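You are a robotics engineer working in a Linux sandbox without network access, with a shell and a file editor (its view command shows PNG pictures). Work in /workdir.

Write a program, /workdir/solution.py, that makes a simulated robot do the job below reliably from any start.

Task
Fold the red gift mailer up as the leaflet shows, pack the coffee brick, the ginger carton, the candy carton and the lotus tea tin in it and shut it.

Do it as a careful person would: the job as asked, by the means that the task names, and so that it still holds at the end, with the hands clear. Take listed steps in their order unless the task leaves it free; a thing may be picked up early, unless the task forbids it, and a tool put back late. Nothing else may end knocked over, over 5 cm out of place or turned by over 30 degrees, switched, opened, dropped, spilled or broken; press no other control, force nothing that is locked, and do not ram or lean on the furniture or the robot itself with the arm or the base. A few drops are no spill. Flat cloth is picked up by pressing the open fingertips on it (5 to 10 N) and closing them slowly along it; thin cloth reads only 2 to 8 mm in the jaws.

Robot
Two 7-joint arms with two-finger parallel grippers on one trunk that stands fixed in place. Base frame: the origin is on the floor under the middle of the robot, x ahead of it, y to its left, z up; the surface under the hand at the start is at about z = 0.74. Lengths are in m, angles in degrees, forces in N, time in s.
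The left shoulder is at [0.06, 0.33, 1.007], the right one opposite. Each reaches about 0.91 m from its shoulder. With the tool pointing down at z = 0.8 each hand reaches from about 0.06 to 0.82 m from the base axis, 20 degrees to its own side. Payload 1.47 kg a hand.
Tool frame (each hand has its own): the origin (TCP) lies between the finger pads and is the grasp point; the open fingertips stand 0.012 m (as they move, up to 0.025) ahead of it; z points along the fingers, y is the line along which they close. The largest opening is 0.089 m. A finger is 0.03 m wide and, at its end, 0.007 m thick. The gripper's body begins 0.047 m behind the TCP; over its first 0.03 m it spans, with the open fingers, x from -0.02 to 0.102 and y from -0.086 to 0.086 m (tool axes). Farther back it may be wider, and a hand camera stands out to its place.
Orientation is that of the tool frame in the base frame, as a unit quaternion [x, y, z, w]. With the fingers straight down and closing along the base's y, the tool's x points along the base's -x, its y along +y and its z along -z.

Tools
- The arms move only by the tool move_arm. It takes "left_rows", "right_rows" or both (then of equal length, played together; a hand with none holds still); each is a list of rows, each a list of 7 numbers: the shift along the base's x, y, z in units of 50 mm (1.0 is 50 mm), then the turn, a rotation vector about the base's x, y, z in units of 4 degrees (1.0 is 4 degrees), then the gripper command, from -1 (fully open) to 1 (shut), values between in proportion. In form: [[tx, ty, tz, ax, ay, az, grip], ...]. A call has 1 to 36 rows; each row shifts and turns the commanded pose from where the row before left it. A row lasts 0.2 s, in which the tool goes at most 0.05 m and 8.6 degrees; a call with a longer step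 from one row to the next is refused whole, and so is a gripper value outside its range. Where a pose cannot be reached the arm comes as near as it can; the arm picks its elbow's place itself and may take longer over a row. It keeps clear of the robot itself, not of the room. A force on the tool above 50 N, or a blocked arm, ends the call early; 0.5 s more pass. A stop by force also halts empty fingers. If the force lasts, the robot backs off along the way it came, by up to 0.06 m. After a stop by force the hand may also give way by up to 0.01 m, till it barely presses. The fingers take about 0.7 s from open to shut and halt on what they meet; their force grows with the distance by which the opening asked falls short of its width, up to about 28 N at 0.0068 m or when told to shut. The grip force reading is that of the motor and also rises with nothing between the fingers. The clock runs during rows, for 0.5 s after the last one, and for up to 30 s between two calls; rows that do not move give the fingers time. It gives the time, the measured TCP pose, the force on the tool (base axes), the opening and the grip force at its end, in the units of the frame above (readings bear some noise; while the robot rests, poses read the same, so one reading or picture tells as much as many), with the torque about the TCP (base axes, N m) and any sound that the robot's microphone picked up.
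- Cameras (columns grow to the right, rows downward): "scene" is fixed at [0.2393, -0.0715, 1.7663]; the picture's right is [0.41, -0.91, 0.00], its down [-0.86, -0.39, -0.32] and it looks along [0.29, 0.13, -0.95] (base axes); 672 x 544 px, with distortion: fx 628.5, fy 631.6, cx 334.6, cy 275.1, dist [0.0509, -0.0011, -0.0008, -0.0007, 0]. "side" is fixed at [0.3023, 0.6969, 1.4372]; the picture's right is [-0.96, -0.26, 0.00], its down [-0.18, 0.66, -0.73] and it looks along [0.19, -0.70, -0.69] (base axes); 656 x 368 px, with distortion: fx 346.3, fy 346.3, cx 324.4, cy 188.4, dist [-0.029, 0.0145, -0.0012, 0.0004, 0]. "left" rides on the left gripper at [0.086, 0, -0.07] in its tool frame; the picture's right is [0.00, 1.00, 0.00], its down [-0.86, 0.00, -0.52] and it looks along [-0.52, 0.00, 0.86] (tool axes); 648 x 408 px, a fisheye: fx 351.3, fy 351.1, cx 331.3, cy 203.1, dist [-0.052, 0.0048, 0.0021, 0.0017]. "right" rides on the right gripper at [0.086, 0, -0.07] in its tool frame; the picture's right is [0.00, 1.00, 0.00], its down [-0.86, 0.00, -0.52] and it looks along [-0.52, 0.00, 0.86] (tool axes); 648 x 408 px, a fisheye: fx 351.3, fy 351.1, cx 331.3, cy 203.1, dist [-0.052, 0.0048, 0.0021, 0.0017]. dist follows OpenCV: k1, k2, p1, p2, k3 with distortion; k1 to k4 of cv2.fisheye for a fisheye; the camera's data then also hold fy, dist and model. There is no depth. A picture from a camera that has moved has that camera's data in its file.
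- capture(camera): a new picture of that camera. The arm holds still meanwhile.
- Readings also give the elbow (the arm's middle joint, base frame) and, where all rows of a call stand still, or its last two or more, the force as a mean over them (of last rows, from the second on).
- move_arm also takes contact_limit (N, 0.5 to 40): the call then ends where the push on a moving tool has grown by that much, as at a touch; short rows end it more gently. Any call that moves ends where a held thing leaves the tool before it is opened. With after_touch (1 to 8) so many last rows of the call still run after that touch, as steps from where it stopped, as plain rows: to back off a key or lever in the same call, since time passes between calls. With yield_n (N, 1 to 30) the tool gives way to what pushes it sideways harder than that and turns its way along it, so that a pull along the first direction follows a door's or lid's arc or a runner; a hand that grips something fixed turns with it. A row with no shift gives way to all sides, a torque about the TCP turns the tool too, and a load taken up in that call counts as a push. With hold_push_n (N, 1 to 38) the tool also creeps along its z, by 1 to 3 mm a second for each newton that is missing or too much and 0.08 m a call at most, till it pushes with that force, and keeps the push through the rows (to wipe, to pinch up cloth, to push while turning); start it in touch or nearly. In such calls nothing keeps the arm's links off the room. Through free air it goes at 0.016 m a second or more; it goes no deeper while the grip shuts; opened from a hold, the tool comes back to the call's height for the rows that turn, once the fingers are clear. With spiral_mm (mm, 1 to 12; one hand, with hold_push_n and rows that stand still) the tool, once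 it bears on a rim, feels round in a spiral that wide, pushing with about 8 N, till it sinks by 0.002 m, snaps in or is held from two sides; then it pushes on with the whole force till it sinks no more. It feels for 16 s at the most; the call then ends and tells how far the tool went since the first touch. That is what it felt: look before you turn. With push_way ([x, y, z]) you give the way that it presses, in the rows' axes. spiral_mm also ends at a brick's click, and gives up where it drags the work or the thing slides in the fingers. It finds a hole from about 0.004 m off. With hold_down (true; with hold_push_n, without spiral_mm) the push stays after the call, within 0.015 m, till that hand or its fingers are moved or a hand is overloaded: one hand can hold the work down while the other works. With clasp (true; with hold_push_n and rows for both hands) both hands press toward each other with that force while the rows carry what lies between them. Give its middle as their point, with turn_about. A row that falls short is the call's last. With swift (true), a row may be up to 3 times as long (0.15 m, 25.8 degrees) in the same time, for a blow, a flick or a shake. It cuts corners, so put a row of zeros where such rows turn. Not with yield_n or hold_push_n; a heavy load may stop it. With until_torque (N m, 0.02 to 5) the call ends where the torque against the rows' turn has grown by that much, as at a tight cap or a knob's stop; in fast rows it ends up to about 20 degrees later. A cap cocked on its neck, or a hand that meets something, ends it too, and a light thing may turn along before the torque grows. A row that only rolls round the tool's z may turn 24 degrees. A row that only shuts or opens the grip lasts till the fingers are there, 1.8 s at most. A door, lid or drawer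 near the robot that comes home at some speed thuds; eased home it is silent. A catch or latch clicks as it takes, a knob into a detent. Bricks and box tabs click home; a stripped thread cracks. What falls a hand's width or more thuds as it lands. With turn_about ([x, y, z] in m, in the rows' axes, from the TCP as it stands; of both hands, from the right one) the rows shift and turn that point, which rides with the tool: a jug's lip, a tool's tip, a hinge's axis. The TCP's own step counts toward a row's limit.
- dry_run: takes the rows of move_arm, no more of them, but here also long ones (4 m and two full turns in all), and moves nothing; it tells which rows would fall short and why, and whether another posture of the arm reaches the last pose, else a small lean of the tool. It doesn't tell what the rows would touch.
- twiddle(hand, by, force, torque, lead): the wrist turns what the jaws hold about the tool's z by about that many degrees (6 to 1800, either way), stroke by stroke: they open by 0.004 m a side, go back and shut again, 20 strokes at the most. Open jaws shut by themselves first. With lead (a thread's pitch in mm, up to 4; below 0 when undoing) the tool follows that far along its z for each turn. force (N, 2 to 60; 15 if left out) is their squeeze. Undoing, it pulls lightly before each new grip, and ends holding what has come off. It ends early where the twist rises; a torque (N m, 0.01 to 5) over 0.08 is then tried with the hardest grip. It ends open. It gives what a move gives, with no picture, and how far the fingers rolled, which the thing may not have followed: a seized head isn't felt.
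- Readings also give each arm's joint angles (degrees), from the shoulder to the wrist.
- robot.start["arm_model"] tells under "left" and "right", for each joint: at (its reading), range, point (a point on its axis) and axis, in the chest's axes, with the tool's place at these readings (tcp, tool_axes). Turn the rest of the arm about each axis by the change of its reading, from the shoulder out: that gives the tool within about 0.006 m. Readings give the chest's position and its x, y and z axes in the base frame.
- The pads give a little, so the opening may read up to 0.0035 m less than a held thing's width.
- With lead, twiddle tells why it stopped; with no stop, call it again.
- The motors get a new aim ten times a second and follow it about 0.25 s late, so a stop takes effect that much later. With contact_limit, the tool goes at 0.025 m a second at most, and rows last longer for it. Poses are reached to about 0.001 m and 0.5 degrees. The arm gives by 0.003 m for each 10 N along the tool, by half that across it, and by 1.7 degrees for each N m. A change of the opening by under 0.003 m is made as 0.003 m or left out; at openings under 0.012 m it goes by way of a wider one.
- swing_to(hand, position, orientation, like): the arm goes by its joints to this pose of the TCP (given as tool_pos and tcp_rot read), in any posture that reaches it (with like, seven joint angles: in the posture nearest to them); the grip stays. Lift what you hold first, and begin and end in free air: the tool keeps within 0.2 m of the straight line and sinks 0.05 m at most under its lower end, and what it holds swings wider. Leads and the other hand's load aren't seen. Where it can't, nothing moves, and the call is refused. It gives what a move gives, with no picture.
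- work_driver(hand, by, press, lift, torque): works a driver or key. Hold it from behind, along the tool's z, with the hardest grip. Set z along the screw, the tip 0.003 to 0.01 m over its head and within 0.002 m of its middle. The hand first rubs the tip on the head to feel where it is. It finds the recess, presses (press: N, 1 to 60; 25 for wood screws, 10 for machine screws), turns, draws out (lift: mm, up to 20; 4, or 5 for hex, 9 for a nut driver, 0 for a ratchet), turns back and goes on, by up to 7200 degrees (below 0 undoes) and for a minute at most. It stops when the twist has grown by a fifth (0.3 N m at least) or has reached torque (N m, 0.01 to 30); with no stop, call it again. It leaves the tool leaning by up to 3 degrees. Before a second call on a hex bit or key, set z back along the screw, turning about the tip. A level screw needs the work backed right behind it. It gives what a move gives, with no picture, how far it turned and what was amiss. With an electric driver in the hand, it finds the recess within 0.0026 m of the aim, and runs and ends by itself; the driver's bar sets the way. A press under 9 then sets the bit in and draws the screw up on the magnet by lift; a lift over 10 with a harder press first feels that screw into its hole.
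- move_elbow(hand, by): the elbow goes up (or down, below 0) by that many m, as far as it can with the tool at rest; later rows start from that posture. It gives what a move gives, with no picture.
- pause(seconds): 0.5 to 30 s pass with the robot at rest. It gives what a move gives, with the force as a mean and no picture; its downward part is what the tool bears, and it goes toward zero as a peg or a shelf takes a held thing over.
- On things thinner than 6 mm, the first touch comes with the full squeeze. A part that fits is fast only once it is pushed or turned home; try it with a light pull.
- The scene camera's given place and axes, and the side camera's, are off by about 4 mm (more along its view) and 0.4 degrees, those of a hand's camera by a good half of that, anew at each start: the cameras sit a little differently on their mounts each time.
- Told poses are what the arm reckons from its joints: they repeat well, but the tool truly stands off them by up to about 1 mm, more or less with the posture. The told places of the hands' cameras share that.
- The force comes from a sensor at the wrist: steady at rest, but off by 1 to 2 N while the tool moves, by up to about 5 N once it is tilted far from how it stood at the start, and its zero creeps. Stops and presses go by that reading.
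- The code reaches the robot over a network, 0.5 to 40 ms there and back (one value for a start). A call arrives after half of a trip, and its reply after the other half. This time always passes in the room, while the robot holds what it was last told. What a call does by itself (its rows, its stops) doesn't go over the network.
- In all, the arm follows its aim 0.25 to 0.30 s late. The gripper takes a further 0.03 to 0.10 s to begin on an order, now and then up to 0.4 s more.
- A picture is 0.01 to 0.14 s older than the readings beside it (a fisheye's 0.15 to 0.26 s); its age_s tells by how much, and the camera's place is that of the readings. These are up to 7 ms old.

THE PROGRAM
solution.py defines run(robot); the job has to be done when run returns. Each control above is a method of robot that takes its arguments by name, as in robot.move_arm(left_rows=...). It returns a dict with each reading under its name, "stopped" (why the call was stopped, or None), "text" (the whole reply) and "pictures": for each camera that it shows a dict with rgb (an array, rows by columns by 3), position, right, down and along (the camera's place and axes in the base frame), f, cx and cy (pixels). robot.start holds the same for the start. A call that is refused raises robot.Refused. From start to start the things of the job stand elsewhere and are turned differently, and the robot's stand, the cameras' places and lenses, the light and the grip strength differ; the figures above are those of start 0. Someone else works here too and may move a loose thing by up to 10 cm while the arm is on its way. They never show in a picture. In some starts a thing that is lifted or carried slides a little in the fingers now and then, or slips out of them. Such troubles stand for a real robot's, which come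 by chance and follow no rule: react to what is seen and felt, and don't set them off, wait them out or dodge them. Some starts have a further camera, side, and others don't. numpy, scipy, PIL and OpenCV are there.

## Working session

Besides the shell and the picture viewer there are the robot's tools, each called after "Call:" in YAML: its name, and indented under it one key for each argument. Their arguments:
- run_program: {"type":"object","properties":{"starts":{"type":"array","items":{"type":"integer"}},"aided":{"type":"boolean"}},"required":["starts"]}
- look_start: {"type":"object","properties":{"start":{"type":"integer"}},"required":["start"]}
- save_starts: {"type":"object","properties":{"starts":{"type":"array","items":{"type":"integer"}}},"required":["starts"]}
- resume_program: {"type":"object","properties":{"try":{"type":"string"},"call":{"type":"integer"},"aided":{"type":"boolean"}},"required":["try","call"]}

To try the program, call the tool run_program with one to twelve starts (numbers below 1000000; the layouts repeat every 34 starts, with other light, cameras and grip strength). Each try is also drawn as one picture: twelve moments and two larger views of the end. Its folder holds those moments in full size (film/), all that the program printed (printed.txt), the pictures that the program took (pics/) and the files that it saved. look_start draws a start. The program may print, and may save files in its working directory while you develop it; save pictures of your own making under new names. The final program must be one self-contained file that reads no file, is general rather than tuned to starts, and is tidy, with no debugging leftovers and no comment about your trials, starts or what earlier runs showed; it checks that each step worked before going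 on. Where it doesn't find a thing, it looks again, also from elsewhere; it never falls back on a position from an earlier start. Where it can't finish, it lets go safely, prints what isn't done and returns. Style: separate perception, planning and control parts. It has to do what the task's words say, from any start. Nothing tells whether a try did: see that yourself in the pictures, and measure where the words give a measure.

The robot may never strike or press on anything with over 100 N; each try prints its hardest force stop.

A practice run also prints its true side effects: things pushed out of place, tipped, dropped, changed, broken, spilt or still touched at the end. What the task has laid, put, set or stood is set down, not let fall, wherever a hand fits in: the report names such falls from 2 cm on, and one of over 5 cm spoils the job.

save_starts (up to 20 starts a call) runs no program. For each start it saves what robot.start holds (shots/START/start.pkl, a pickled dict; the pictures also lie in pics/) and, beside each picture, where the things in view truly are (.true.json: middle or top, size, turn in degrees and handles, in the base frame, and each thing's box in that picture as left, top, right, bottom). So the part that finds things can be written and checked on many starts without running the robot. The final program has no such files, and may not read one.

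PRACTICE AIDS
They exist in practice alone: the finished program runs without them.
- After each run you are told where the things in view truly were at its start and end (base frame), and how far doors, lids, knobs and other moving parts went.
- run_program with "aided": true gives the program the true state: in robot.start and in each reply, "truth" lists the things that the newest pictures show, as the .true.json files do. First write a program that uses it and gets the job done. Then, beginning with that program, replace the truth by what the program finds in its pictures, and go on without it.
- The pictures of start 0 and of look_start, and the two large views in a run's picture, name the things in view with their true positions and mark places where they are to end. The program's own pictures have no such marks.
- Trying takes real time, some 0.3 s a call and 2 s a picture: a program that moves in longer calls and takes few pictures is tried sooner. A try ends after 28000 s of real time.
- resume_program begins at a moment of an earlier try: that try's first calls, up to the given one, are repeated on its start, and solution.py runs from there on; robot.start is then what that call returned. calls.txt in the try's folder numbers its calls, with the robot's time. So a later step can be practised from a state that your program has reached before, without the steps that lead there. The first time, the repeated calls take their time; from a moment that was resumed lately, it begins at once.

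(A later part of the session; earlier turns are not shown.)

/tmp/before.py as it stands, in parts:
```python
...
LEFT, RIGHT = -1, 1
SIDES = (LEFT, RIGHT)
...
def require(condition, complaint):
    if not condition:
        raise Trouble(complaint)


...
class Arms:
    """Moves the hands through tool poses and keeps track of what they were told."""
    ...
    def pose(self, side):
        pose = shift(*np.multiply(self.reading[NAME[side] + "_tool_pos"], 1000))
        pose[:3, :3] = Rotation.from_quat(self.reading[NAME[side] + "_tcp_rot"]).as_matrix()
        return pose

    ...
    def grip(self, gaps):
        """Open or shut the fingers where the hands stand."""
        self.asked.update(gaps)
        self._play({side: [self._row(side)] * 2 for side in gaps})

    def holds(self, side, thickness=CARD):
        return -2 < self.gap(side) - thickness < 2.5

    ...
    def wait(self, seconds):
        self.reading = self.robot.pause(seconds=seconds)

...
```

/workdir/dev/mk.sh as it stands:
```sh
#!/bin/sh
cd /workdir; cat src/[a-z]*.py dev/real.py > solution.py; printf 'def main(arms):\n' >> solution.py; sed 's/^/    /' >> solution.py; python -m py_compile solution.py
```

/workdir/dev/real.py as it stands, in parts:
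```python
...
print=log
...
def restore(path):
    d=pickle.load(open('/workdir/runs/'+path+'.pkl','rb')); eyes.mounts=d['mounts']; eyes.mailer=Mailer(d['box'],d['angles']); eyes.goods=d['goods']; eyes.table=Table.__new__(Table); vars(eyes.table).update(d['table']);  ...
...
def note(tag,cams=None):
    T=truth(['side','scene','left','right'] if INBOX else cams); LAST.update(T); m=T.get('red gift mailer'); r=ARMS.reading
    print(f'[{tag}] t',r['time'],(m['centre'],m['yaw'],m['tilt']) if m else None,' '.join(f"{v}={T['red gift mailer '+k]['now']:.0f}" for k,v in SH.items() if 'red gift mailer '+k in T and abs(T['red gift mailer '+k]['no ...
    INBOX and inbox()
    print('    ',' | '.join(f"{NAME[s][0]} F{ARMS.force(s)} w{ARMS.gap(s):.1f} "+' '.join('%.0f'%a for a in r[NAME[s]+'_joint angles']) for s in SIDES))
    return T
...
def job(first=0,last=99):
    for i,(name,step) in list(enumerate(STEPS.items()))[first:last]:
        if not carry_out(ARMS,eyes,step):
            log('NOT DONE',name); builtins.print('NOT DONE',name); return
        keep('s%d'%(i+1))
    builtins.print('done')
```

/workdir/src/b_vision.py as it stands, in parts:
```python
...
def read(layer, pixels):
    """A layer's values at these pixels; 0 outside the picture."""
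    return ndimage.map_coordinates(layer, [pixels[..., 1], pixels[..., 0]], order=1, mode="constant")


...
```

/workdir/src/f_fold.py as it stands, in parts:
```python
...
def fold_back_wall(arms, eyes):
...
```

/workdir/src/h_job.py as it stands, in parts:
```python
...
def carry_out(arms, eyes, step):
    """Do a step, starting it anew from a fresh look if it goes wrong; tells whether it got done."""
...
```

```bash
cd /workdir && cat src/b_vision.py
```

```text
# ======================================================================================
# Perception
# ======================================================================================

CELL = 5.0
GRID = np.stack(np.meshgrid(np.arange(150, 1150, CELL), np.arange(-850, 850, CELL), [TABLE], indexing="ij"), -1)[:, :, 0]
WITHIN_REACH = np.hypot(GRID[..., 0] - 60, np.abs(GRID[..., 1]) - 330) < 830
LETTERING = cv2.getStructuringElement(cv2.MORPH_ELLIPSE, (9, 9))


def ramp(values, low, high):
    return np.clip((values - low) / (high - low), 0, 1).astype(np.float32)


class View:
    """One picture, with its colours taken relative to the table's wood."""

    def __init__(self, camera, picture, fingers=()):
        self.camera, self.lens = camera, picture
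        self.told = shift(*np.multiply(picture["position"], 1000))
        self.told[:3, :3] = np.array([picture["right"], picture["down"], picture["along"]]).T
        self.pose = self.told
        rgb = cv2.GaussianBlur(picture["rgb"].astype(np.float32), (0, 0), 0.9) + 4
        log = np.log(rgb)
        colour = np.dstack([log[..., 0] - log[..., 1], log[..., 2] - log[..., 1], log.mean(2)])
        wood = self._wood_colour(colour)
        warm, blue, light = np.moveaxis(colour - wood, 2, 0)
        unlike = np.hypot((warm + blue) / 0.09, (warm - blue + 0.25 * np.minimum(light, 0)) / 0.2)
        self.wood = cv2.morphologyEx(ramp(unlike, 1.5, 0.8) * ramp(light, -1.1, -0.7), cv2.MORPH_OPEN, LETTERING)
        self.red = ramp(warm, 0.3, 0.5) * ramp(warm + blue, 0.45, 0.65)
        self.redness = np.maximum(rgb[..., 0] - rgb[..., 1] * np.exp(wood[0]), 0).astype(np.float32)
        self.clear = np.ones_like(self.wood)
        for corners in fingers:
            cv2.fillConvexPoly(self.clear, cv2.convexHull(np.round(self.pixels(corners)).astype(np.int32)), 0)
        black = ramp(light, -1.0, -1.3) * ramp(warm, 0.08, -0.02) * ramp(blue, 0.05, 0.15)
        self.like = {
            "coffee brick": ramp(warm, -0.2, -0.1) * ramp(warm + blue, -0.25, -0.1) * ramp(light, 0.1, -0.2)
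            * (1 - self.wood) * (1 - self.red) * (1 - black) * self.clear,
            "ginger carton": ramp(warm + blue, -0.15, -0.3) * ramp(warm, -0.25, -0.15),
            "candy carton": ramp(blue, 0.1, 0.18) * ramp(warm, -0.05, -0.12) * ramp(warm, -0.38, -0.28)
            * ramp(light, -0.3, 0.1),
            "lotus tea tin": ramp(warm, -0.27, -0.38) * ramp(light, -1.8, -1.4),
        }

    def _wood_colour(self, colour):
        pixels = self.pixels(GRID[40:120, 60:-60].reshape(-1, 3))
        samples = np.stack([read(colour[..., channel], pixels) for channel in range(3)], 1)
        middle = np.array([0.18, -0.3, 4.9])
        for reach in (0.18, 0.1, 0.06):
            near = samples[(np.abs(samples - middle) < (reach, reach, 0.9)).all(1)]
            middle = np.median(near, 0) if len(near) > 40 else middle
        return middle

    def pixels(self, points, pose=None):
        local = apply(inverse(self.pose if pose is None else pose), points)
        k = self.lens["dist"]
        if self.lens["model"] == "fisheye":
            radius = np.maximum(np.hypot(local[..., 0], local[..., 1]), 1e-9)
            angle = np.arctan2(radius, local[..., 2])
            scale = angle * np.polyval([k[3], k[2], k[1], k[0], 1], np.minimum(angle, 1.5) ** 2) / radius
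            u, v = local[..., 0] * scale, local[..., 1] * scale
        else:
            a, b = local[..., 0] / local[..., 2], local[..., 1] / local[..., 2]
            square = a * a + b * b
            scale = np.polyval([k[4], k[1], k[0], 1], square)
            u = a * scale + 2 * k[2] * a * b + k[3] * (square + 2 * a * a)
            v = b * scale + k[2] * (square + 2 * b * b) + 2 * k[3] * a * b
        return np.stack([self.lens["f"] * u + self.lens["cx"], self.lens["fy"] * v + self.lens["cy"]], -1)

    def at(self, layer, points):
        return read(layer, self.pixels(points))


def read(layer, pixels):
    """A layer's values at these pixels; 0 outside the picture."""
    return ndimage.map_coordinates(layer, [pixels[..., 1], pixels[..., 0]], order=1, mode="constant")


def dotted(corners, spacing):
    """Points along a closed polygon, and the side's direction at each."""
    points, tangents = [], []
    for start, end in zip(corners, np.roll(corners, -1, 0)):
        count = max(1, round(np.linalg.norm(end - start) / spacing))
        points += [start + (end - start) * (index + 0.5) / count for index in range(count)]
        tangents += [unit(end - start)] * count
    return np.array(points), np.array(tangents)


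class Face:
    """A flat face of a thing, as points along its rim and across it, in the frame of the part that bears it."""

    def __init__(self, part, corners, normal):
        corners = np.array(corners, float)
        self.part, self.normal = part, np.array(normal, float)
        self.rim, tangents = dotted(corners, 6.0)
        self.outward = np.cross(tangents, self.normal)
        self.outward *= np.sign(np.sum(self.outward * (self.rim - corners.mean(0))))
        self.border = np.concatenate([np.linspace(a, b, 6, endpoint=False)
                                      for a, b in zip(corners, np.roll(corners, -1, 0))])
        spokes = dotted(corners, 25.0)[0] - corners.mean(0)
        self.spots = corners.mean(0) + np.concatenate([0.85 * spokes, 0.45 * spokes[::2]])


MAILER_FACES = [Face(panel, [(x, y, z) for x, y in outline], way * Z)
                for panel, (*_, outline) in PANELS.items() for z, way in ((0, -1), (CARD, 1))]


def faces_of(name):
    length, width, height = GOODS[name]
    if name == "lotus tea tin":
        plan = [(length / 2 * cos(a), length / 2 * sin(a)) for a in range(0, 360, 15)]
    else:
        plan = [(x * length / 2, y * width / 2) for x, y in ((1, 1), (-1, 1), (-1, -1), (1, -1))]
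    sides = [Face(name, [(*a, 0), (*b, 0), (*b, height), (*a, height)], unit((b[1] - a[1], a[0] - b[0], 0)))
             for a, b in zip(plan, plan[1:] + plan[:1])]
    return sides + [Face(name, [(x, y, height) for x, y in plan], Z)]


GOODS_FACES = {name: faces_of(name) for name in GOODS}


def mailer_parts(box, angles):
    parts = {}
    for panel, (parent, point, axis, _) in PANELS.items():
        angle = angles.get(panel, 0.0)
        base = parts.get(parent, box)
        parts[panel] = base @ turn(axis, angle, np.array([*point, MID])) if angle else base
    return parts


def outline_in(view, faces, parts):
    """The rim points that lie on a thing's outline in a picture: their parts, places, pixels and outward directions."""
    facing = [face for face in faces
              if apply(inverse(parts[face.part]), view.pose[:3, 3]) @ face.normal > face.rim[0] @ face.normal]
    covered = np.zeros(view.wood.shape, np.uint8)
    for face in facing:
        polygon = np.round(8 * view.pixels(apply(parts[face.part], face.border))).astype(np.int32)
        cv2.fillPoly(covered, [polygon], 1, shift=3)
    names = [face.part for face in facing for _ in face.rim]
    local = np.concatenate([face.rim for face in facing])
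    pixels, beyond, ahead = (
        view.pixels(np.concatenate([apply(parts[face.part], face.rim + nudge(face)) for face in facing]))
        for nudge in (lambda face: 0, lambda face: face.outward, lambda face: np.cross(face.normal, face.outward)))
    normals = (ahead - pixels)[:, ::-1] * (1, -1)
    normals *= np.sign(np.sum(normals * (beyond - pixels), 1, keepdims=True))
    normals /= np.linalg.norm(normals, axis=1, keepdims=True) + 1e-9
    sideways = normals[:, ::-1] * (1, -1)
    keep = read(covered.astype(np.float32), pixels - 3 * normals) > 0.5
    for out, along in ((2, 0), (7, 0), (4, 3), (4, -3)):
        keep &= read(covered.astype(np.float32), pixels + out * normals + along * sideways) < 0.5
    return [name for name, kept in zip(names, keep) if kept], local[keep], pixels[keep], normals[keep]


def edge_offsets(level, inside, outside, pixels, normals, reach):
    """How far along each normal a thing truly ends against its ground; NaN where that isn't seen."""
    offsets = np.arange(-reach - 8, reach + 8.5, 0.5)
    lines = pixels[:, None] + offsets[:, None] * normals[:, None]
    profile = read(level, lines)
    fall = -ndimage.gaussian_filter1d(profile, 1.5, axis=1, order=1)
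    within, without = np.roll(read(inside, lines), 6, 1), np.roll(read(outside, lines), -12, 1)
    crest = fall == ndimage.maximum_filter1d(fall, 3, axis=1)
    merit = fall * crest * (within > 0.5) * (without > 0.5) * (np.abs(offsets) <= reach) / (1 + (offsets / reach) ** 2)
    best, rows = merit.argmax(1).clip(1, len(offsets) - 2), np.arange(len(pixels))
    before, peak, after = (fall[rows, best + step] for step in (-1, 0, 1))
    found = (merit[rows, best] > 0) & (peak > 0.05 * profile[rows, (best - 6).clip(0)])
    return np.where(found, offsets[best] + 0.25 * (after - before) / np.maximum(2 * peak - before - after, 1e-9), np.nan)


def mounted(view, error):
    """A camera's pose when it sits off its told place by a shift and a turn."""
    pose = shift(*error[:3])
    pose[:3, :3] = cv2.Rodrigues(np.radians(error[3:]))[0]
    return view.told @ pose


class Fit:
    """Adjusts the figures that place a thing until its outline lies on the edges in the pictures.

    With mounts, the cameras' errors are found along with them.
    """

    def __init__(self, views, faces, layers, place, guess, spread, reaches=(14, 8, 4, 3), mounts=None):
        self.views, self.place, self.count = views, place, len(guess)
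        self.cameras = list(mounts or ())
        prior = np.concatenate([guess] + [np.zeros(6) for _ in self.cameras])
        spread = np.concatenate([spread] + [MOUNT_SPREAD[camera] for camera in self.cameras])
        figures = np.concatenate([guess] + [mounts[camera] for camera in self.cameras])
        for reach in reaches:
            self._match(figures, faces, layers, reach)
            figures = self._solve(figures, prior, spread, max(0.7, reach / 5))
        misses = np.abs(self._misses(figures))
        self.values, self.mounts = figures[:self.count], self._mounts(figures)
        self.support = int(np.sum(misses < 1.5))
        self.share = self.support / max(1, len(misses))

    def _mounts(self, figures):
        return dict(zip(self.cameras, figures[self.count:].reshape(-1, 6)))

    def _match(self, figures, faces, layers, reach):
        parts, mounts, self.matches = self.place(figures[:self.count]), self._mounts(figures), []
        for view in self.views:
            if mounts:
                view.pose = mounted(view, mounts[view.camera])
            names, local, pixels, normals = outline_in(view, faces, parts)
            offsets = edge_offsets(*layers(view), pixels, normals, reach)
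            seen = np.isfinite(offsets)
            index = np.array([list(parts).index(name) for name in names], int)
            edges = pixels + offsets[:, None] * normals
            self.matches.append((view, index[seen], local[seen], edges[seen], normals[seen]))

    def _misses(self, figures):
        poses, mounts, misses = np.array(list(self.place(figures[:self.count]).values())), self._mounts(figures), []
        for view, index, local, targets, normals in self.matches:
            points = np.einsum("nij,nj->ni", poses[index, :3, :3], local) + poses[index, :3, 3]
            pixels = view.pixels(points, mounted(view, mounts[view.camera]) if mounts else None)
            misses.append(np.sum((pixels - targets) * normals, 1))
        return np.concatenate(misses)

    def _solve(self, figures, prior, spread, scale):
        misses = self._misses(figures)
        slopes = np.stack([(self._misses(figures + 0.01 * step) - misses) / 0.01 for step in np.eye(len(figures))], 1)
        change = np.zeros(len(figures))
        for loosening in (4, 3, 2, 1, 1, 1):
            weights = EDGE_WEIGHT / (1 + ((misses + slopes @ change) / (scale * loosening)) ** 2) ** 2
            stiffness = slopes.T @ (slopes * weights[:, None]) + np.diag(spread ** -2.0)
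            change = -np.linalg.solve(stiffness, slopes.T @ (weights * misses) + (figures - prior) / spread ** 2)
        self.doubt = np.sqrt(np.diag(np.linalg.inv(stiffness)))
        return figures + change


EDGE_WEIGHT = 0.25
MOUNT_SPREAD = {"left": [2.5] * 3 + [0.25] * 3, "right": [2.5] * 3 + [0.25] * 3, "scene": [4, 4, 8] + [0.4] * 3}


def red_on_wood(view):
    return view.redness, view.red, view.wood


def goods_on_wood(view):
    return 1 - view.wood, (1 - view.wood) * (1 - view.red) * view.clear, view.wood


def goods_on_red(view):
    return 1 - view.red, (1 - view.red) * view.clear, view.red


def cover(views, layer, points):
    """How well points lie on what a layer marks rather than on bare table, summed over the last axis but one."""
    return sum(view.at(layer(view) - view.wood, points).sum(-1) for view in views)


def best_place(views, layer, spots, places):
    """Of the places (x, y, yaw) on the table, the one at which a thing's spots are best covered."""
    places = np.asarray(places, float)
    c, s = cos(places[:, 2:]), sin(places[:, 2:])
    points = np.stack([places[:, :1] + c * spots[:, 0] - s * spots[:, 1],
                       places[:, 1:2] + s * spots[:, 0] + c * spots[:, 1],
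                       np.broadcast_to(TABLE + spots[:, 2], (len(places), len(spots)))], -1)
    return places[np.argmax(cover(views, layer, points))]


def around(place, reach, step, swing, swing_step):
    shifts, turns = np.arange(-reach, reach + 1e-6, step), np.arange(-swing, swing + 1e-6, swing_step)
    return np.stack(np.meshgrid(shifts, shifts, turns), -1).reshape(-1, 3) + place


def mailer_spots(angles):
    parts = mailer_parts(np.eye(4), angles)
    return np.concatenate([apply(parts[face.part], face.spots) for face in MAILER_FACES[1::2]])


def search_blank(views):
    """Roughly where the flat blank lies, wherever that is."""
    votes = sum(view.at(view.red - view.wood, GRID) for view in views)
    middle = GRID[np.unravel_index(np.argmax(ndimage.gaussian_filter(np.clip(votes, -1, 1), 70 / CELL)), votes.shape)]
    places = [around((*(middle + apply(turn(Z, yaw), (0, -50, 0)))[:2], yaw), 40, 20, 0, 1) for yaw in range(-180, 180, 8)]
    spots = mailer_spots({})[::2]
    place = best_place(views, lambda view: view.red, spots, np.concatenate(places))
    return best_place(views, lambda view: view.red, spots, around(place, 16, 4, 6, 2))


def finger_hulls(pose, gap):
    """Corner points of boxes round a hand's fingers and their linkage."""
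    tip = finger_reach(gap)
    boxes = [((gap / 2 - 1.5, gap / 2 + 14), (tip - 45, tip + 2)), ((5, gap / 2 + 34), (-45, tip - 36))]
    return [apply(pose, [(x, side * y, z) for x in (-17, 17) for y in ys for z in np.linspace(*zs, 4)])
            for side in SIDES for ys, zs in boxes]


def cells_of(points):
    return (np.asarray(points)[..., :2] - GRID[0, 0, :2]) / CELL


def largest(mask):
    labels, count = ndimage.label(mask)
    return labels == 1 + np.argmax(np.bincount(labels.ravel(), minlength=2)[1:]) if count else mask


class Table:
    """The table top and the leaflet that stands on it, as distances from their borders."""

    def __init__(self, views, box):
        bare = np.sum([view.at(view.wood, GRID) for view in views], 0) > 0.7
        under = np.zeros(bare.shape, np.uint8)
        for face in MAILER_FACES:
            cv2.fillPoly(under, [np.round(cells_of(apply(box, face.border))[:, ::-1]).astype(np.int32)], 1)
        under = ndimage.binary_dilation(under, iterations=3)
        bare = ndimage.binary_opening(bare, iterations=2)
        bare &= largest(bare | under)
        top = np.zeros(bare.shape, np.uint8)
        cv2.fillConvexPoly(top, cv2.convexHull(np.argwhere(bare)[:, ::-1].astype(np.int32)), 1)
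        self.inland = ndimage.distance_transform_edt(np.pad(top, 1))[1:-1, 1:-1] * CELL
        self.leaflet = largest(ndimage.binary_opening((self.inland > 10) & ~bare & ~under, iterations=3))
        self.room = ndimage.distance_transform_edt(~self.leaflet) * CELL

    def from_edge(self, points):
        return read(self.inland, cells_of(points)[..., ::-1])

    def from_leaflet(self, points):
        return read(self.room, cells_of(points)[..., ::-1])


def search_goods(views, name, allowed):
    """Rough places among the allowed cells where one of the goods may lie, the likeliest first."""
    def layer(view):
        return view.like[name] + 0.5 * (1 - view.wood) * view.clear

    votes = sum(view.at(view.like[name] - view.wood, GRID + 0.7 * GOODS[name][2] * Z) for view in views)
    votes = ndimage.gaussian_filter(votes * allowed, 12 / CELL) * allowed
    spots = np.concatenate([face.spots for face in GOODS_FACES[name]])
    for _ in range(4):
        if votes.max() < 0.05:
            return
        middle = GRID[np.unravel_index(np.argmax(votes), votes.shape)]
        votes[np.linalg.norm(GRID - middle, axis=2) < 50] = 0
        yield best_place(views, layer, spots, around((*middle[:2], 0), 30, 3, 0 if name == "lotus tea tin" else 84, 12))


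def search_heap(view, name, near, table):
    """Where a patch of a thing's colour shows near a place, with its long way as x; None if there is none."""
    offsets = np.arange(-140, 141, 2.0)
    points = np.stack(np.meshgrid(offsets, offsets, [35]), -1)[:, :, 0] + (*near[:2, 3], TABLE)
    seen = (view.at(view.like[name], points) > 0.5) & (table.from_leaflet(points) > 10) & (table.from_edge(points) > 0)
    patch = points[largest(ndimage.binary_opening(ndimage.binary_closing(seen, iterations=3), iterations=3))]
    log("   heap", name, len(patch), patch.mean(0) if len(patch) else None, LAST.get(name))
    if len(patch) < 150:
        return None
    x, y = np.linalg.eigh(np.cov(patch[:, :2].T))[1][:, 1]
    return on_table(*patch.mean(0)[:2], np.degrees(np.arctan2(y, x)))


def fit_goods(views, name, guess, layers):
    """The place near a guess at which the outline of one of the goods fits; None if there is none."""
    fit = Fit(views, GOODS_FACES[name], layers, lambda figures: {name: on_table(*figures)},
              guess, [10, 10, 0.1 if name == "lotus tea tin" else 20], (8, 5, 3))
    report(name, on_table(*fit.values), fit, likeness(views, name, on_table(*fit.values)))
    return on_table(*fit.values) if fit.support >= 12 and fit.share > 0.5 and fit.doubt[:2].max() < 2.5 else None


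def likeness(views, name, place):
    """How much of the top of one of the goods shows its colour, if it lies at this place."""
    return max(view.at(view.like[name], apply(place, GOODS_FACES[name][-1].spots)).mean() for view in views)


def slide_in_hand(views, name, pose, held):
    """How far a held thing lies along the tool's x from where it was meant to; held is its pose in the tool's frame."""
    def place(figures):
        return {name: pose @ shift(*figures[:3]) @ turn(Y, figures[3]) @ held}

    fit = Fit(views, GOODS_FACES[name], goods_on_wood, place, np.zeros(4), [5, 1.5, 1.5, 4], (24, 12, 6, 3))
    log("   slide", fit.values, fit.support, fit.share)
    return fit.values[0] if fit.support >= 8 and fit.share > 0.5 else 0.0


def silhouette_match(views, faces, parts):
    """How much red, less bare table, the faces cover in the pictures."""
    points = np.concatenate([apply(parts[face.part], face.border) for face in faces])
    cuts = np.cumsum([len(face.border) for face in faces])[:-1]
    total = 0.0
    for view in views:
        evidence = (view.red - view.wood)[::3, ::3]
        covered = np.zeros(evidence.shape, np.uint8)
        for polygon in np.split(np.round(view.pixels(points) * 8 / 3).astype(np.int32), cuts):
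            cv2.fillPoly(covered, [polygon], 1, shift=3)
        total += np.sum(evidence * covered)
    return total


def climb(views, place, guess, spread):
    """The figures, sought one at a time around a guess, with which the mailer's silhouette fits best."""
    def merit(figures):
        return silhouette_match(views, MAILER_FACES[1::2], place(figures)) - 3 * np.sum(((figures - guess) / spread) ** 2)

    figures = np.array(guess, float)
    for size in (0.7, 0.35, 0.2):
        for step in np.diag(spread) * size:
            figures = max((figures + count * step for count in range(-3, 4)), key=merit)
    return figures


class Mailer:
    """Where the mailer stands and how its creases are bent."""

    def __init__(self, box, angles=()):
        self.box, self.angles = box, dict(angles)

    def parts(self):
        return mailer_parts(self.box, self.angles)

    def contains(self, points):
        return (np.abs(apply(inverse(self.box), points)[..., :2]) < (SIDE_X, WALL_Y)).all(-1)

    def clearance(self, points):
        """How far the nearest of the points is from the walls and the open lid, once these stand."""
        if not self.angles:
            return np.inf
        x, y, z = apply(inverse(self.box), points).T
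        walls = np.maximum(np.abs(np.maximum(np.abs(x) - EAR_X, np.abs(y) - WALL_Y)) - 2, z - WALL_HEIGHT - CARD)
        x, y, z = apply(inverse(self.parts()["lid"]), points).T
        lid = np.max([np.abs(x) - 145, LID_Y - y, y - 290, np.abs(z) - 3], 0)
        return min(walls.min(), lid.min())


def likeliest(views, mailer, panel, angles):
    """The one of a crease's angles with which the mailer's silhouette fits best; of equals, the first."""
    merits = [silhouette_match(views, MAILER_FACES[1::2], mailer_parts(mailer.box, {**mailer.angles, panel: angle}))
              for angle in angles]
    log("   likeliest", panel, angles, np.array(merits) - merits[0])
    return next(angle for angle, merit in zip(angles, merits) if merit > max(merits) - 12)


def fit_mailer(views, mailer, loose, mounts=None):
    """The mailer as the pictures show it; loose tells by how much which creases may be off."""
    def state(figures):
        return Mailer(on_table(*figures[:3]), {**mailer.angles, **dict(zip(loose, figures[3:]))})

    def place(figures):
        return state(figures).parts()

    guess = np.array([*figures_of(mailer.box), *(mailer.angles.get(panel, 0.0) for panel in loose)])
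    spread = np.array([12.0, 12.0, 4.0, *loose.values()])
    fit = Fit(views, MAILER_FACES, red_on_wood, place, climb(views, place, guess, spread), spread, mounts=mounts)
    return state(fit.values), fit


class Eyes:
    """Takes pictures, and keeps what is known of the cameras, the table and the things on it."""

    def __init__(self, robot, arms):
        self.robot, self.arms = robot, arms
        self.mounts = {camera: np.zeros(6) for camera in MOUNT_SPREAD}
        self.mailer, self.table, self.goods = None, None, {}

    def look(self, *sides, scene=False):
        views = [View(NAME[side], self._picture(NAME[side]), finger_hulls(self.arms.pose(side), self.arms.gap(side)))
                 for side in sides] + ([View("scene", self._picture("scene"))] if scene else [])
        for view in views:
            view.pose = mounted(view, self.mounts[view.camera])
        return views

    def _picture(self, camera):
        return self.robot.capture(camera=camera)["pictures"][camera]

    def read_table(self, views):
        """Find the flat blank, the table, the leaflet and the goods; the blank also tells the cameras' errors."""
        mailer, fit = fit_mailer(views, Mailer(on_table(*search_blank(views))), {}, self.mounts)
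        report("blank", mailer, fit)
        if fit.support < 400:
            raise Trouble("the blank was not found")
        self.mailer, self.mounts = mailer, fit.mounts
        close = [view for view in views if view.camera != "scene"]
        self.table = self.table or Table(close, mailer.box)
        for name in GOODS:
            self.find_goods(name, close)

    def find_mailer(self, views, loose=(), expected=None):
        """Bring the mailer's state up to date, looking farther around if it isn't where it was."""
        mailer = Mailer(self.mailer.box, {**self.mailer.angles, **(expected or {})})
        spots = mailer_spots(mailer.angles)[::2]
        for reach in (0, 120):
            place = best_place(views, lambda view: view.red, spots, around(figures_of(mailer.box), reach, 15, reach / 3, 8))
            found, fit = fit_mailer(views, Mailer(on_table(*place), mailer.angles), dict(loose))
            report("mailer", found, fit, loose)
            if fit.support > 60 and fit.share > 0.6:
                self.mailer = found
                return found
        raise Trouble("the mailer was not found")

    def find_slope(self, views, box, height, held):
        """How steeply the blank hangs from its front wall, and how far its back wall is bent."""
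        def place(figures):
            slope, back, x, y, z, yaw, roll = figures
            floor = tipped(box @ shift(x, y, z) @ turn(Z, yaw) @ turn(Y, roll), height, slope)
            return mailer_parts(floor, {"front": held + slope, "back": back})

        bent = max(self.mailer.angles.get("back", 0), 0)
        guess, spread = np.array([-15.0, bent, 0, 0, 0, 0, 0]), np.array([8.0, 1 + bent / 3, 2, 2, 2, 1, 1])
        fit = Fit(views, MAILER_FACES, red_on_wood, place, climb(views, place, guess, spread), spread)
        log("   see slope", fit.values, fit.support, fit.share, LAST.get("red gift mailer", {}).get("tilt"))
        return fit.values[0], fit.values[1] if bent > 3 else 0.0

    def _fit_goods(self, name, views, guess):
        inside = self.mailer.contains((*guess[:2], TABLE))
        return fit_goods(views, name, guess, goods_on_red if inside else goods_on_wood)

    def confirm_goods(self, name, views):
        """Refine the place of one of the goods; tells whether it still lies there."""
        place = self._fit_goods(name, views, figures_of(self.goods[name]))
        if place is None or apart(place, self.goods[name]) > 14:
            return False
        self.goods[name] = place
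        return True

    def find_goods(self, name, views, near=None):
        """Bring the place of one of the goods up to date; tells whether it was seen."""
        allowed = WITHIN_REACH & (self.table.inland > 10) & (self.table.room > 10)
        if near is not None:
            allowed &= np.linalg.norm(GRID - near[:3, 3], axis=2) < 150
        for other, place in self.goods.items():
            allowed &= (np.linalg.norm(GRID - place[:3, 3], axis=2) > 35) | (other == name)
        for guess in search_goods(views, name, allowed):
            place = self._fit_goods(name, views, guess)
            if place is not None and likeness(views, name, place) > 0.4:
                self.goods[name] = place
                return True
        return False

    def sees_packed(self, name, views):
        """Whether one of the goods hides the mailer's floor where it is taken to be."""
        spots = apply(self.goods[name], GOODS_FACES[name][-1].spots)
        log("   packed", name, "red %.2f like %.2f" % (views[0].at(views[0].red, spots).mean(), likeness(views, name, self.goods[name])))
        hidden = min(view.at(view.red, spots).mean() for view in views) < 0.2
        return hidden and likeness(views, name, self.goods[name]) > 0.15

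    def sees_inside(self, name, views):
        """Whether one of the goods shows anywhere in the mailer."""
        points = GRID[self.mailer.contains(GRID)] + 35 * Z
        log("   inside", name, max(view.at(view.like[name], points).sum() for view in views) * CELL ** 2)
        return max(view.at(view.like[name], points).sum() for view in views) * CELL ** 2 > 0.45 * np.prod(GOODS[name][:2])
```

```bash
cd /workdir && cat runs/073_start133/printed.txt | tail -20; sed -n 85,125p runs/073_start133/calls.txt
```

```text
Trouble: the fingers missed a lid wing
Trouble: the pad missed the ear's edge
Trouble: the pad missed the ear's edge
Not done: fold the front and back walls up; turn the four ears in; fold the right side wall; fold the left side wall; pack the coffee brick; pack the candy carton; pack the ginger carton; pack the lotus tea tin; tuck the lid's flaps in; press the lid shut
85 115.0 s move_arm
86 116.2 s move_arm
87 117.2 s move_arm
88 120.2 s move_arm
89 121.9 s move_arm
90 123.3 s move_arm
91 124.0 s move_arm
92 126.4 s move_arm
93 132.9 s pause
94 135.0 s move_arm
95 141.0 s move_arm
96 143.1 s move_arm
97 145.1 s move_arm
98 145.1 s capture
99 145.1 s capture
100 145.2 s capture
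101 148.0 s move_arm
102 149.1 s move_arm
103 150.5 s move_arm
104 153.9 s move_arm
105 153.9 s capture
106 153.9 s capture
107 154.0 s capture
108 156.8 s move_arm
109 157.9 s move_arm
110 159.5 s move_arm
111 162.9 s move_arm
112 162.9 s capture
113 162.9 s capture
114 162.9 s capture
115 165.8 s move_arm
116 166.9 s move_arm
117 168.3 s move_arm
118 171.7 s move_arm
119 172.7 s pause
120 174.2 s move_arm
121 175.8 s move_arm
122 179.2 s swing_to
123 182.2 s swing_to
124 184.6 s swing_to
125 188.1 s swing_to
```

```bash
cd /workdir && sh dev/mk.sh <<'EOF'
restore('074_start133/s1')
arms.aim={s:arms.pose(s) for s in SIDES}; arms.asked={LEFT:0,RIGHT:60}
note('resumed',['side','scene'])
first=[1]
def step(arms,eyes):
    if first:
        first.pop(); require(arms.holds(LEFT),'the blank slipped out of the fingers')
    fold_back_wall(arms,eyes)
if carry_out(arms,eyes,step): job(2,3)
EOF
```

```text
(no output)
```

Call:
resume_program:
  try: "073_start133"
  call: 97
  aided: true

```text
start 133: the program ran to its end; ended at 299 s after 103 calls; force stops 0; side effects: none; picture: runs/075_start133/film.png
truly, at the start (base frame, m): red gift mailer middle [0.525, 0.094, 0.741], turned -87.0 degrees; coffee brick middle [0.708, 0.323, 0.753], turned 153.0 degrees; red gift mailer inside top [0.529, 0.094, 0.743], turned -87.0 degrees; ginger carton middle [0.732, 0.448, 0.752], turned 174.0 degrees; candy carton middle [0.417, -0.236, 0.751], turned -43.0 degrees; lotus tea tin middle [0.708, -0.386, 0.753], turned -97.0 degrees; red gift mailer left inner wall middle [0.515, 0.292, 0.741], turned to 0.0 degrees (shut 90.0, open 0.0); red gift mailer left wall top middle [0.516, 0.26, 0.741], turned to 0.0 degrees (shut 90.0, open 0.0);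 red gift mailer left back ear middle [0.607, 0.225, 0.741], turned to 0.0 degrees (shut 90.0, open 0.0); red gift mailer left outer wall middle [0.518, 0.227, 0.741], turned to -0.0 degrees (shut 90.0, open 0.0); red gift mailer left lid wing middle [0.698, 0.217, 0.741], turned to 0.0 degrees (shut 90.0, open 0.0); red gift mailer left front ear middle [0.43, 0.216, 0.741], turned to -0.0 degrees (shut 90.0, open 0.0); red gift mailer right inner wall middle [0.535, -0.104, 0.741], turned to 0.0 degrees (shut 90.0, open 0.0); red gift mailer right front ear middle [0.442, -0.037, 0.741], turned to -0.0 degrees (shut 90.0, open 0.0); red gift mailer back wall middle [0.615, 0.099, 0.741], turned to -0.0 degrees (shut 90.0, open 0.0); red gift mailer right wall top middle [0.533, -0.072, 0.741], turned to 0.0 degrees (shut 90.0, open 0.0)
truly, at the end (base frame, m): red gift mailer middle [0.486, 0.001, 0.741], turned -90.0 degrees; coffee brick middle [0.708, 0.323, 0.753], turned 153.0 degrees; red gift mailer inside top [0.49, 0.001, 0.743], turned -90.0 degrees; ginger carton middle [0.732, 0.448, 0.752], turned 174.0 degrees; candy carton middle [0.39, -0.305, 0.751], turned -90.0 degrees; lotus tea tin middle [0.708, -0.386, 0.753], turned -97.0 degrees; red gift mailer left lid wing middle [0.598, 0.115, 0.848], turned to 0.2 degrees (shut 90.0, open 0.0); red gift mailer right front ear middle [0.449, -0.1, 0.773], turned to 88.5 degrees (shut 90.0, open 0.0); red gift mailer right inner wall middle [0.487, -0.197, 0.742], turned to 0.0 degrees (shut 90.0, open 0.0); red gift mailer right wall top middle [0.487, -0.165, 0.742], turned to 0.1 degrees (shut 90.0, open 0.0); red gift mailer right lid wing middle [0.598, -0.112, 0.849], turned to 1.0 degrees (shut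 90.0, open 0.0); red gift mailer left inner wall middle [0.485, 0.199, 0.742], turned to 0.0 degrees (shut 90.0, open 0.0); red gift mailer right outer wall middle [0.487, -0.132, 0.742], turned to 0.5 degrees (shut 90.0, open 0.0); red gift mailer right back ear middle [0.532, -0.101, 0.777], turned to 85.3 degrees (shut 90.0, open 0.0); red gift mailer left front ear middle [0.448, 0.101, 0.773], turned to 89.9 degrees (shut 90.0, open 0.0); red gift mailer left back ear middle [0.531, 0.103, 0.777], turned to 86.7 degrees (shut 90.0, open 0.0)
truly, parts that move: red gift mailer left inner wall turns from 90 (shut) to 0 (open) degrees: 0 at the start, 0 to 0 on the way, 0 at the end; red gift mailer left wall top turns from 90 (shut) to 0 (open) degrees: 0 at the start, 0 to 0.2 on the way, 0.2 at the end; red gift mailer left back ear turns from 90 (shut) to 0 (open) degrees: 0 at the start, -1 to 152.7 on the way, 86.7 at the end; red gift mailer left outer wall turns from 90 (shut) to 0 (open) degrees: -0 at the start, -0 to 0.5 on the way, 0.1 at the end; red gift mailer left lid wing turns from 90 (shut) to 0 (open) degrees: 0 at the start, 0 to 0.2 on the way, 0.2 at the end; red gift mailer left front ear turns from 90 (shut) to 0 (open) degrees: -0 at the start, -6.7 to 158.3 on the way, 89.9 at the end; red gift mailer right inner wall turns from 90 (shut) to 0 (open) degrees: 0 at the start, 0 to 0 on the way, 0 at the end; red gift mailer right front ear turns from 90 (shut) to 0 (open) degrees: -0 at the start, -29.1 to 155.6 on the way, 88.5 at the end
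done
```

```bash
cd /workdir && cat runs/075_start133/log.txt | cut -c1-220
```

```text
[resumed] t 145.1 ([0.492, 0.004, 0.741], -89.0, 0) F=65 rf=-3
     l F[-0.1  0.6  0.2] w0.0 -55 44 128 138 -65 78 9 | r F[ 0.6 -0.9 -0.5] w60.0 -70 28 78 100 13 70 1
Trouble: the blank slipped out of the fingers
[trouble] t 145.1 ([0.492, 0.004, 0.741], -89.0, 0) F=65 rf=-3
     l F[-0.1  0.6  0.2] w0.0 -55 44 128 138 -65 78 9 | r F[ 0.6 -0.9 -0.5] w60.0 -70 28 78 100 13 70 1
   see mailer [490.8   3.8 -88.5] err [-1.2 -0.2  0.5] F=65(65) B=0(?) L=-0(?) n 588 0.99
[retaken] t 169.7 ([0.491, 0.004, 0.742], -89.0, 0) F=69 rf=-3
     l F[0.2 0.1 0.3] w2.7 -23 29 68 136 -77 42 14 | r F[0.1 0.  0.2] w60.0 -79 51 116 131 -45 81 -122
[front over] t 179.7 ([0.492, 0.001, 0.741], -90.0, 0) F=139 rf=-9 lf=-7
     l F[-0.4 -1.3  2.1] w3.3 -1 77 59 57 -25 107 -42 | r F[ 0.2 -0.   0.3] w60.0 -79 51 116 131 -45 81 -122
   see slope [-15.4  -0.8  -0.5  -2.2  -1.9   0.2  -0. ] 322 0.9554896142433235 16
[at wing] t 194.8 ([0.427, 0.0, 0.935], -90.0, 16) F=44 rf=-3
     l F[ 0.3  0.3 -0.9] w2.7 -66 36 134 138 -58 70 5 | r F[ 0.3 -2.3 -1.7] w60.0 -46 83 65 83 24 71 -10
[back up] t 201.6 ([0.499, -0.001, 0.742], -91.0, 0) F=76 B=95 L=14 rf=-3
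     l F[-2.3  1.7 -1.8] w3.3 -23 32 66 132 -64 41 -2 | r F[ 3.1 -3.2  0.6] w3.3 -78 93 78 131 -20 31 -105
[back over] t 214.9 ([0.494, 0.001, 0.742], -89.0, 0) L=-28 rf=-3 rb=-6
     l F[ 0.2  0.1 -0. ] w24.0 -84 40 114 153 -61 51 -14 | r F[-2.7 -5.1 13. ] w3.3 -83 93 74 138 -22 29 -107
[released] t 219.7 ([0.486, 0.0, 0.741], -90.0, 0) F=76
     l F[ 0.2  0.3 -0.1] w24.0 -84 40 114 153 -61 51 -14 | r F[ 0.9 -2.  -1.4] w59.7 -73 86 80 112 -6 54 -83
   see mailer [485.1   0.  -89.6] err [-0.9  0.   0.4] F=76(?) B=76(?) L=-10(?) rf=-2(-3) n 522 0.97
[back ear] t 241.2 ([0.487, 0.002, 0.742], -89.0, 0) F=87 B=68 rf=-3 rb=150
     l F[ 0.  -0.2  0.3] w2.7 -56 61 79 139 -73 38 -16 | r F[ 0.2 -1.4 -0.4] w0.0 -60 90 75 123 -66 38 -135
[front ear] t 252.7 ([0.486, 0.002, 0.742], -90.0, 0) F=88 B=68 rf=155 rb=85
     l F[-1.2 -0.6  0.1] w2.7 -56 62 79 139 -72 38 -17 | r F[ 1.1 -0.3 -0. ] w0.0 -46 63 78 127 -70 53 -108
[ears] t 254.7 ([0.486, 0.002, 0.742], -90.0, 0) F=88 rf=88 rb=85
     l F[-0.6 -0.5  0.2] w2.7 -56 61 79 139 -72 38 -17 | r F[ 0.2 -0.2 -0.2] w0.0 -62 60 92 132 -60 61 -116
[back ear] t 277.5 ([0.487, 0.001, 0.742], -90.0, 1) F=87 B=69 rf=88 rb=85 lb=152
     l F[-1.2 -1.3  0.1] w0.0 -63 100 79 123 -75 46 -131 | r F[ 0.9 -0.8  0. ] w2.7 -56 61 78 139 -72 38 -18
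[front ear] t 289.0 ([0.486, 0.001, 0.742], -90.0, 1) F=87 B=69 rf=88 lf=158 rb=85 lb=87
     l F[ 0.6 -0.1 -0.1] w0.0 -47 73 83 127 -77 63 -104 | r F[-0.1 -0.6 -0.1] w2.7 -56 61 78 139 -72 38 -18
[ears] t 291.0 ([0.486, 0.001, 0.742], -90.0, 1) F=87 rf=88 lf=90 rb=85 lb=87
     l F[ 0.  -0.3  0. ] w0.0 -61 70 95 131 -68 69 -111 | r F[ 0.6 -0.3 -0.3] w2.7 -56 61 78 139 -72 38 -18
   see mailer [485.    1.7 -89.6] err [-1.   0.7  0.4] F=82(?) B=69(?) L=-10(?) lf=86(90) rf=86(88) lb=87(87) rb=86(85) n 581 0.91
[ears done] t 298.4 ([0.486, 0.001, 0.741], -90.0, 0) rf=88 lf=90 rb=85 lb=87
     l F[-0.8 -1.6  0. ] w0.0 -88 78 112 125 -37 73 -50 | r F[ 0.4 -0.4 -0.4] w30.0 -93 71 121 138 -41 78 -130
   likeliest ('front ear', -1) (86, 20, 0) [  0.   -5.9 -58.8]
   likeliest ('front ear', 1) (86, 20, 0) [0.  0.  0.1]
   likeliest ('back ear', -1) (86, 20, 0) [   0.  -107.7 -179.3]
   likeliest ('back ear', 1) (86, 20, 0) [   0.  -147.5 -228.5]
KEPT s3 298.4
```

View /workdir/runs/075_start133/film.png

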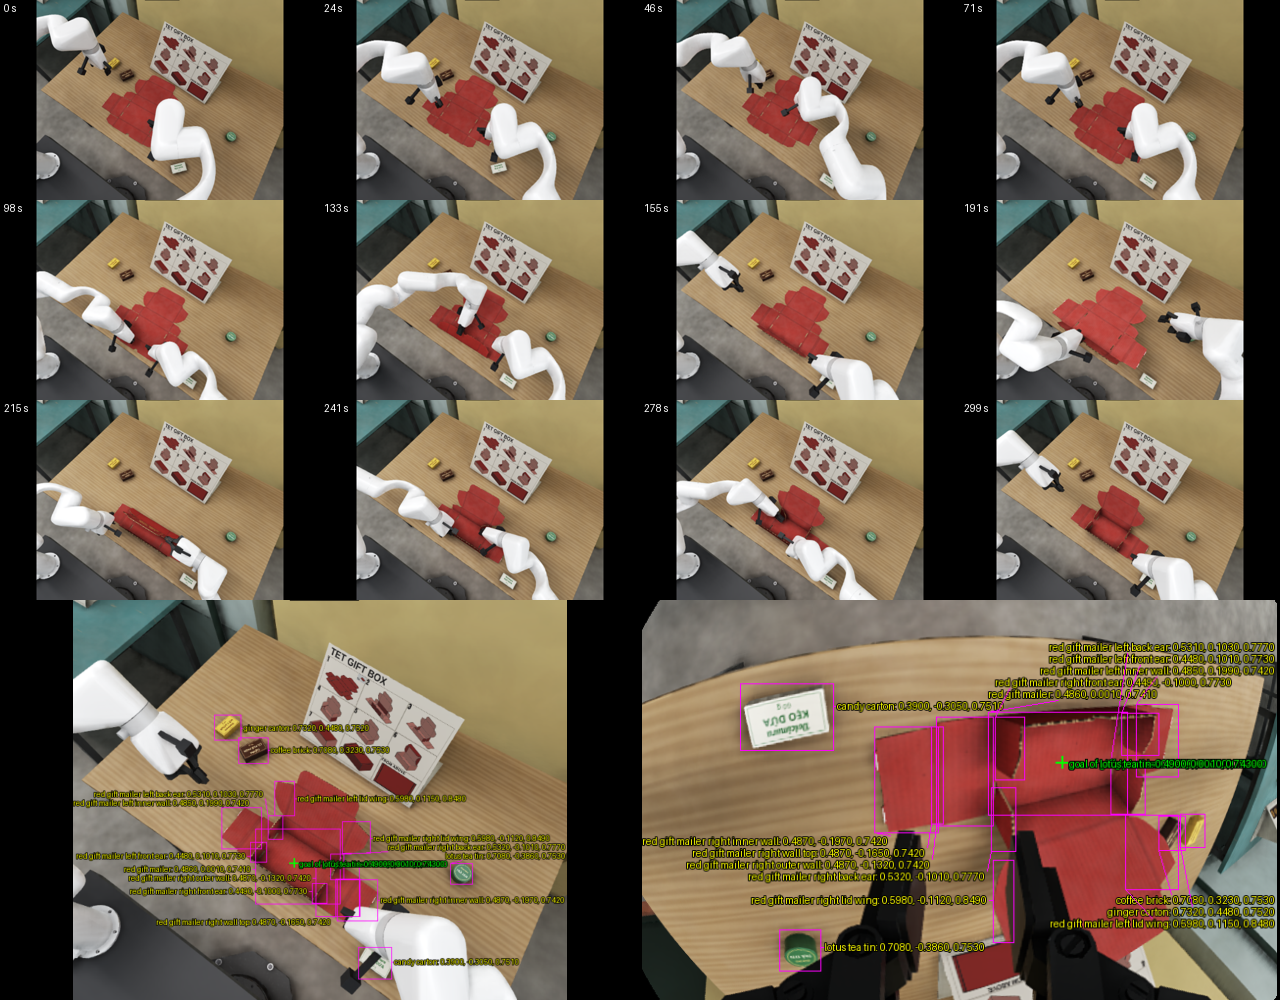

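```bash
cd /workdir && cat > dev/stage_slip.txt <<'EOF'
restore('074_start133/s1')
_move=Arms.move; staged=[1]
def move(self,paths,**k):
    n=max(map(len,paths.values()))
    if staged and len(paths)==2 and n==LEN:
        staged.pop()
        _move(self,{s:p[:CUT] for s,p in paths.items()},**k)
        self.grip({WHO:45}); self.wait(1.0); note('dropped',['side','scene']); self.grip({WHO:0})
        paths={s:p[min(CUT,len(p)-1):] for s,p in paths.items()}
    return _move(self,paths,**k)
Arms.move=move
job(1,3)
EOF
(echo "LEN,CUT,WHO=4,4,LEFT"; cat dev/stage_slip.txt) | sh dev/mk.sh; python - <<'EOF'
import re
s=open('/workdir/src/a_geometry.py').read()
print(s[:5200])
EOF
```

```text
"""Fold the red gift mailer, pack the four goods in it and shut it.

Lengths are in mm and angles in degrees; poses are 4 x 4 matrices in the base frame.
"""
from contextlib import suppress
from functools import partial

import cv2
import numpy as np
from scipy import ndimage
from scipy.spatial.transform import Rotation

# ======================================================================================
# Geometry
# ======================================================================================

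X, Y, Z = np.eye(3)
TABLE = 740.0
LEFT, RIGHT = -1, 1
SIDES = (LEFT, RIGHT)
NAME = {LEFT: "left", RIGHT: "right"}


class Trouble(Exception):
    """A step did not work."""


class Slipped(Trouble):
    """A thing left the fingers that carried it."""


class Stuck(Trouble):
    """A step went wrong in a way that starting it anew would not mend."""


def require(condition, complaint):
    if not condition:
        raise Trouble(complaint)


def sin(angle):
    return np.sin(np.radians(angle))


def cos(angle):
    return np.cos(np.radians(angle))


def wrap(angle, period=360.0):
    return (angle + period / 2) % period - period / 2


def unit(vector):
    vector = np.asarray(vector, float)
    return vector / np.linalg.norm(vector)


def shift(x=0.0, y=0.0, z=0.0):
    pose = np.eye(4)
    pose[:3, 3] = x, y, z
    return pose


def turn(axis, angle, through=(0, 0, 0)):
    pose = np.eye(4)
    pose[:3, :3] = cv2.Rodrigues(unit(axis) * np.radians(angle))[0]
    pose[:3, 3] = through - pose[:3, :3] @ through
    return pose


def inverse(pose):
    return np.linalg.inv(pose)


def apply(pose, points):
    return np.asarray(points, float) @ pose[:3, :3].T + pose[:3, 3]


def on_table(x, y, yaw):
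    return shift(x, y, TABLE) @ turn(Z, yaw)


def yaw_of(pose):
    return np.degrees(np.arctan2(pose[1, 0], pose[0, 0]))


def figures_of(place):
    return np.array([*place[:2, 3], yaw_of(place)])


def rotation_between(start, end):
    return np.degrees(Rotation.from_matrix(end[:3, :3] @ start[:3, :3].T).as_rotvec())


def blend(start, end, share):
    pose = np.eye(4)
    pose[:3, :3] = Rotation.from_rotvec(np.radians(rotation_between(start, end)) * share).as_matrix() @ start[:3, :3]
    pose[:3, 3] = start[:3, 3] + share * (end[:3, 3] - start[:3, 3])
    return pose


def apart(first, second):
    """How far two poses are apart, a degree counting as 3 mm."""
    return np.linalg.norm(first[:3, 3] - second[:3, 3]) + 3 * np.linalg.norm(rotation_between(first, second))


def steps(start, end, size):
    """Evenly spaced values after start up to end, at most size apart."""
    return np.linspace(start, end, int(np.ceil(abs(end - start) / size)) + 1)[1:]


# The mailer's frame lies on the table under the middle of its floor, with y toward the lid.
CARD = 2.7
MID = CARD / 2
WALL_Y, WALL_HEIGHT = 60.5, 59.1
EAR_X, EAR_LENGTH = 100.0, 56.5
SIDE_X, STRIP, INNER_HEIGHT = 103.3, 6.8, 57.3
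LID_Y, TUCK_Y, WING_X = 119.6, 237.2, 91.8
CHAIN_END = SIDE_X + WALL_HEIGHT + STRIP + INNER_HEIGHT


def _panels():
    """Each panel's parent, a point on its crease, the crease's axis and its flat outline."""
    def band(x0, x1, y0, y1):
        return [(x0, y0), (x1, y0), (x1, y1), (x0, y1)]

    ear = [(100, 64), (154, 64), (156.5, 66), (156.5, 101), (131, 114.5), (100, 117)]
    wing = [(91.8, 122), (103, 124), (118, 137), (132, 156), (142, 172), (142, 212), (91.8, 230)]
    tuck = [(87, TUCK_Y), (87, 269), (82, 283), (67, 289.5)]
    top = SIDE_X + WALL_HEIGHT
    inner = [(top + STRIP, -57.5), (CHAIN_END, -54.5), (CHAIN_END, 54.5), (top + STRIP, 57.5)]
    panels = {
        "floor": (None, None, None, band(-SIDE_X, SIDE_X, -WALL_Y, WALL_Y)),
        "front": ("floor", (0, -WALL_Y), -X, band(-EAR_X, EAR_X, -119, -WALL_Y)),
        "back": ("floor", (0, WALL_Y), X, band(-EAR_X, EAR_X, WALL_Y, LID_Y)),
        "lid": ("back", (0, LID_Y), X, band(-WING_X, WING_X, LID_Y, TUCK_Y)),
        "tuck": ("lid", (0, TUCK_Y), X, tuck + [(-x, y) for x, y in tuck[::-1]]),
    }
    for side in SIDES:
        for name, parent, x, outline in (
                ("outer", "floor", SIDE_X, band(SIDE_X, top, -61.5, 61.5)),
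                ("strip", ("outer", side), top, band(top, top + STRIP, -57.5, 57.5)),
                ("inner", ("strip", side), top + STRIP, inner),
                ("front ear", "front", EAR_X, [(x, -y) for x, y in ear]),
                ("back ear", "back", EAR_X, ear),
                ("wing", "lid", WING_X, wing)):
            panels[name, side] = (parent, (side * x, 0), -side * Y, [(side * u, v) for u, v in outline])
    return panels


PANELS = _panels()


def folded(panel, angles):
    """Where a panel of the flat blank goes when the creases stand at these angles."""
    parent, point, axis, _ = PANELS[panel]
    if parent is None:
        return np.eye(4)
    return folded(parent, angles) @ turn(axis, angles.get(panel, 0.0), np.array([*point, MID]))


def tipped(box, height, angle):
    """The mailer lifted by its front crease, with the floor sloping up toward the back by an angle."""
    return raised(box, height) @ turn(X, angle, np.array([0, -WALL_Y, MID]))


GOODS = {
    "coffee brick": (78.0, 48.0, 26.0),
    "gin
```

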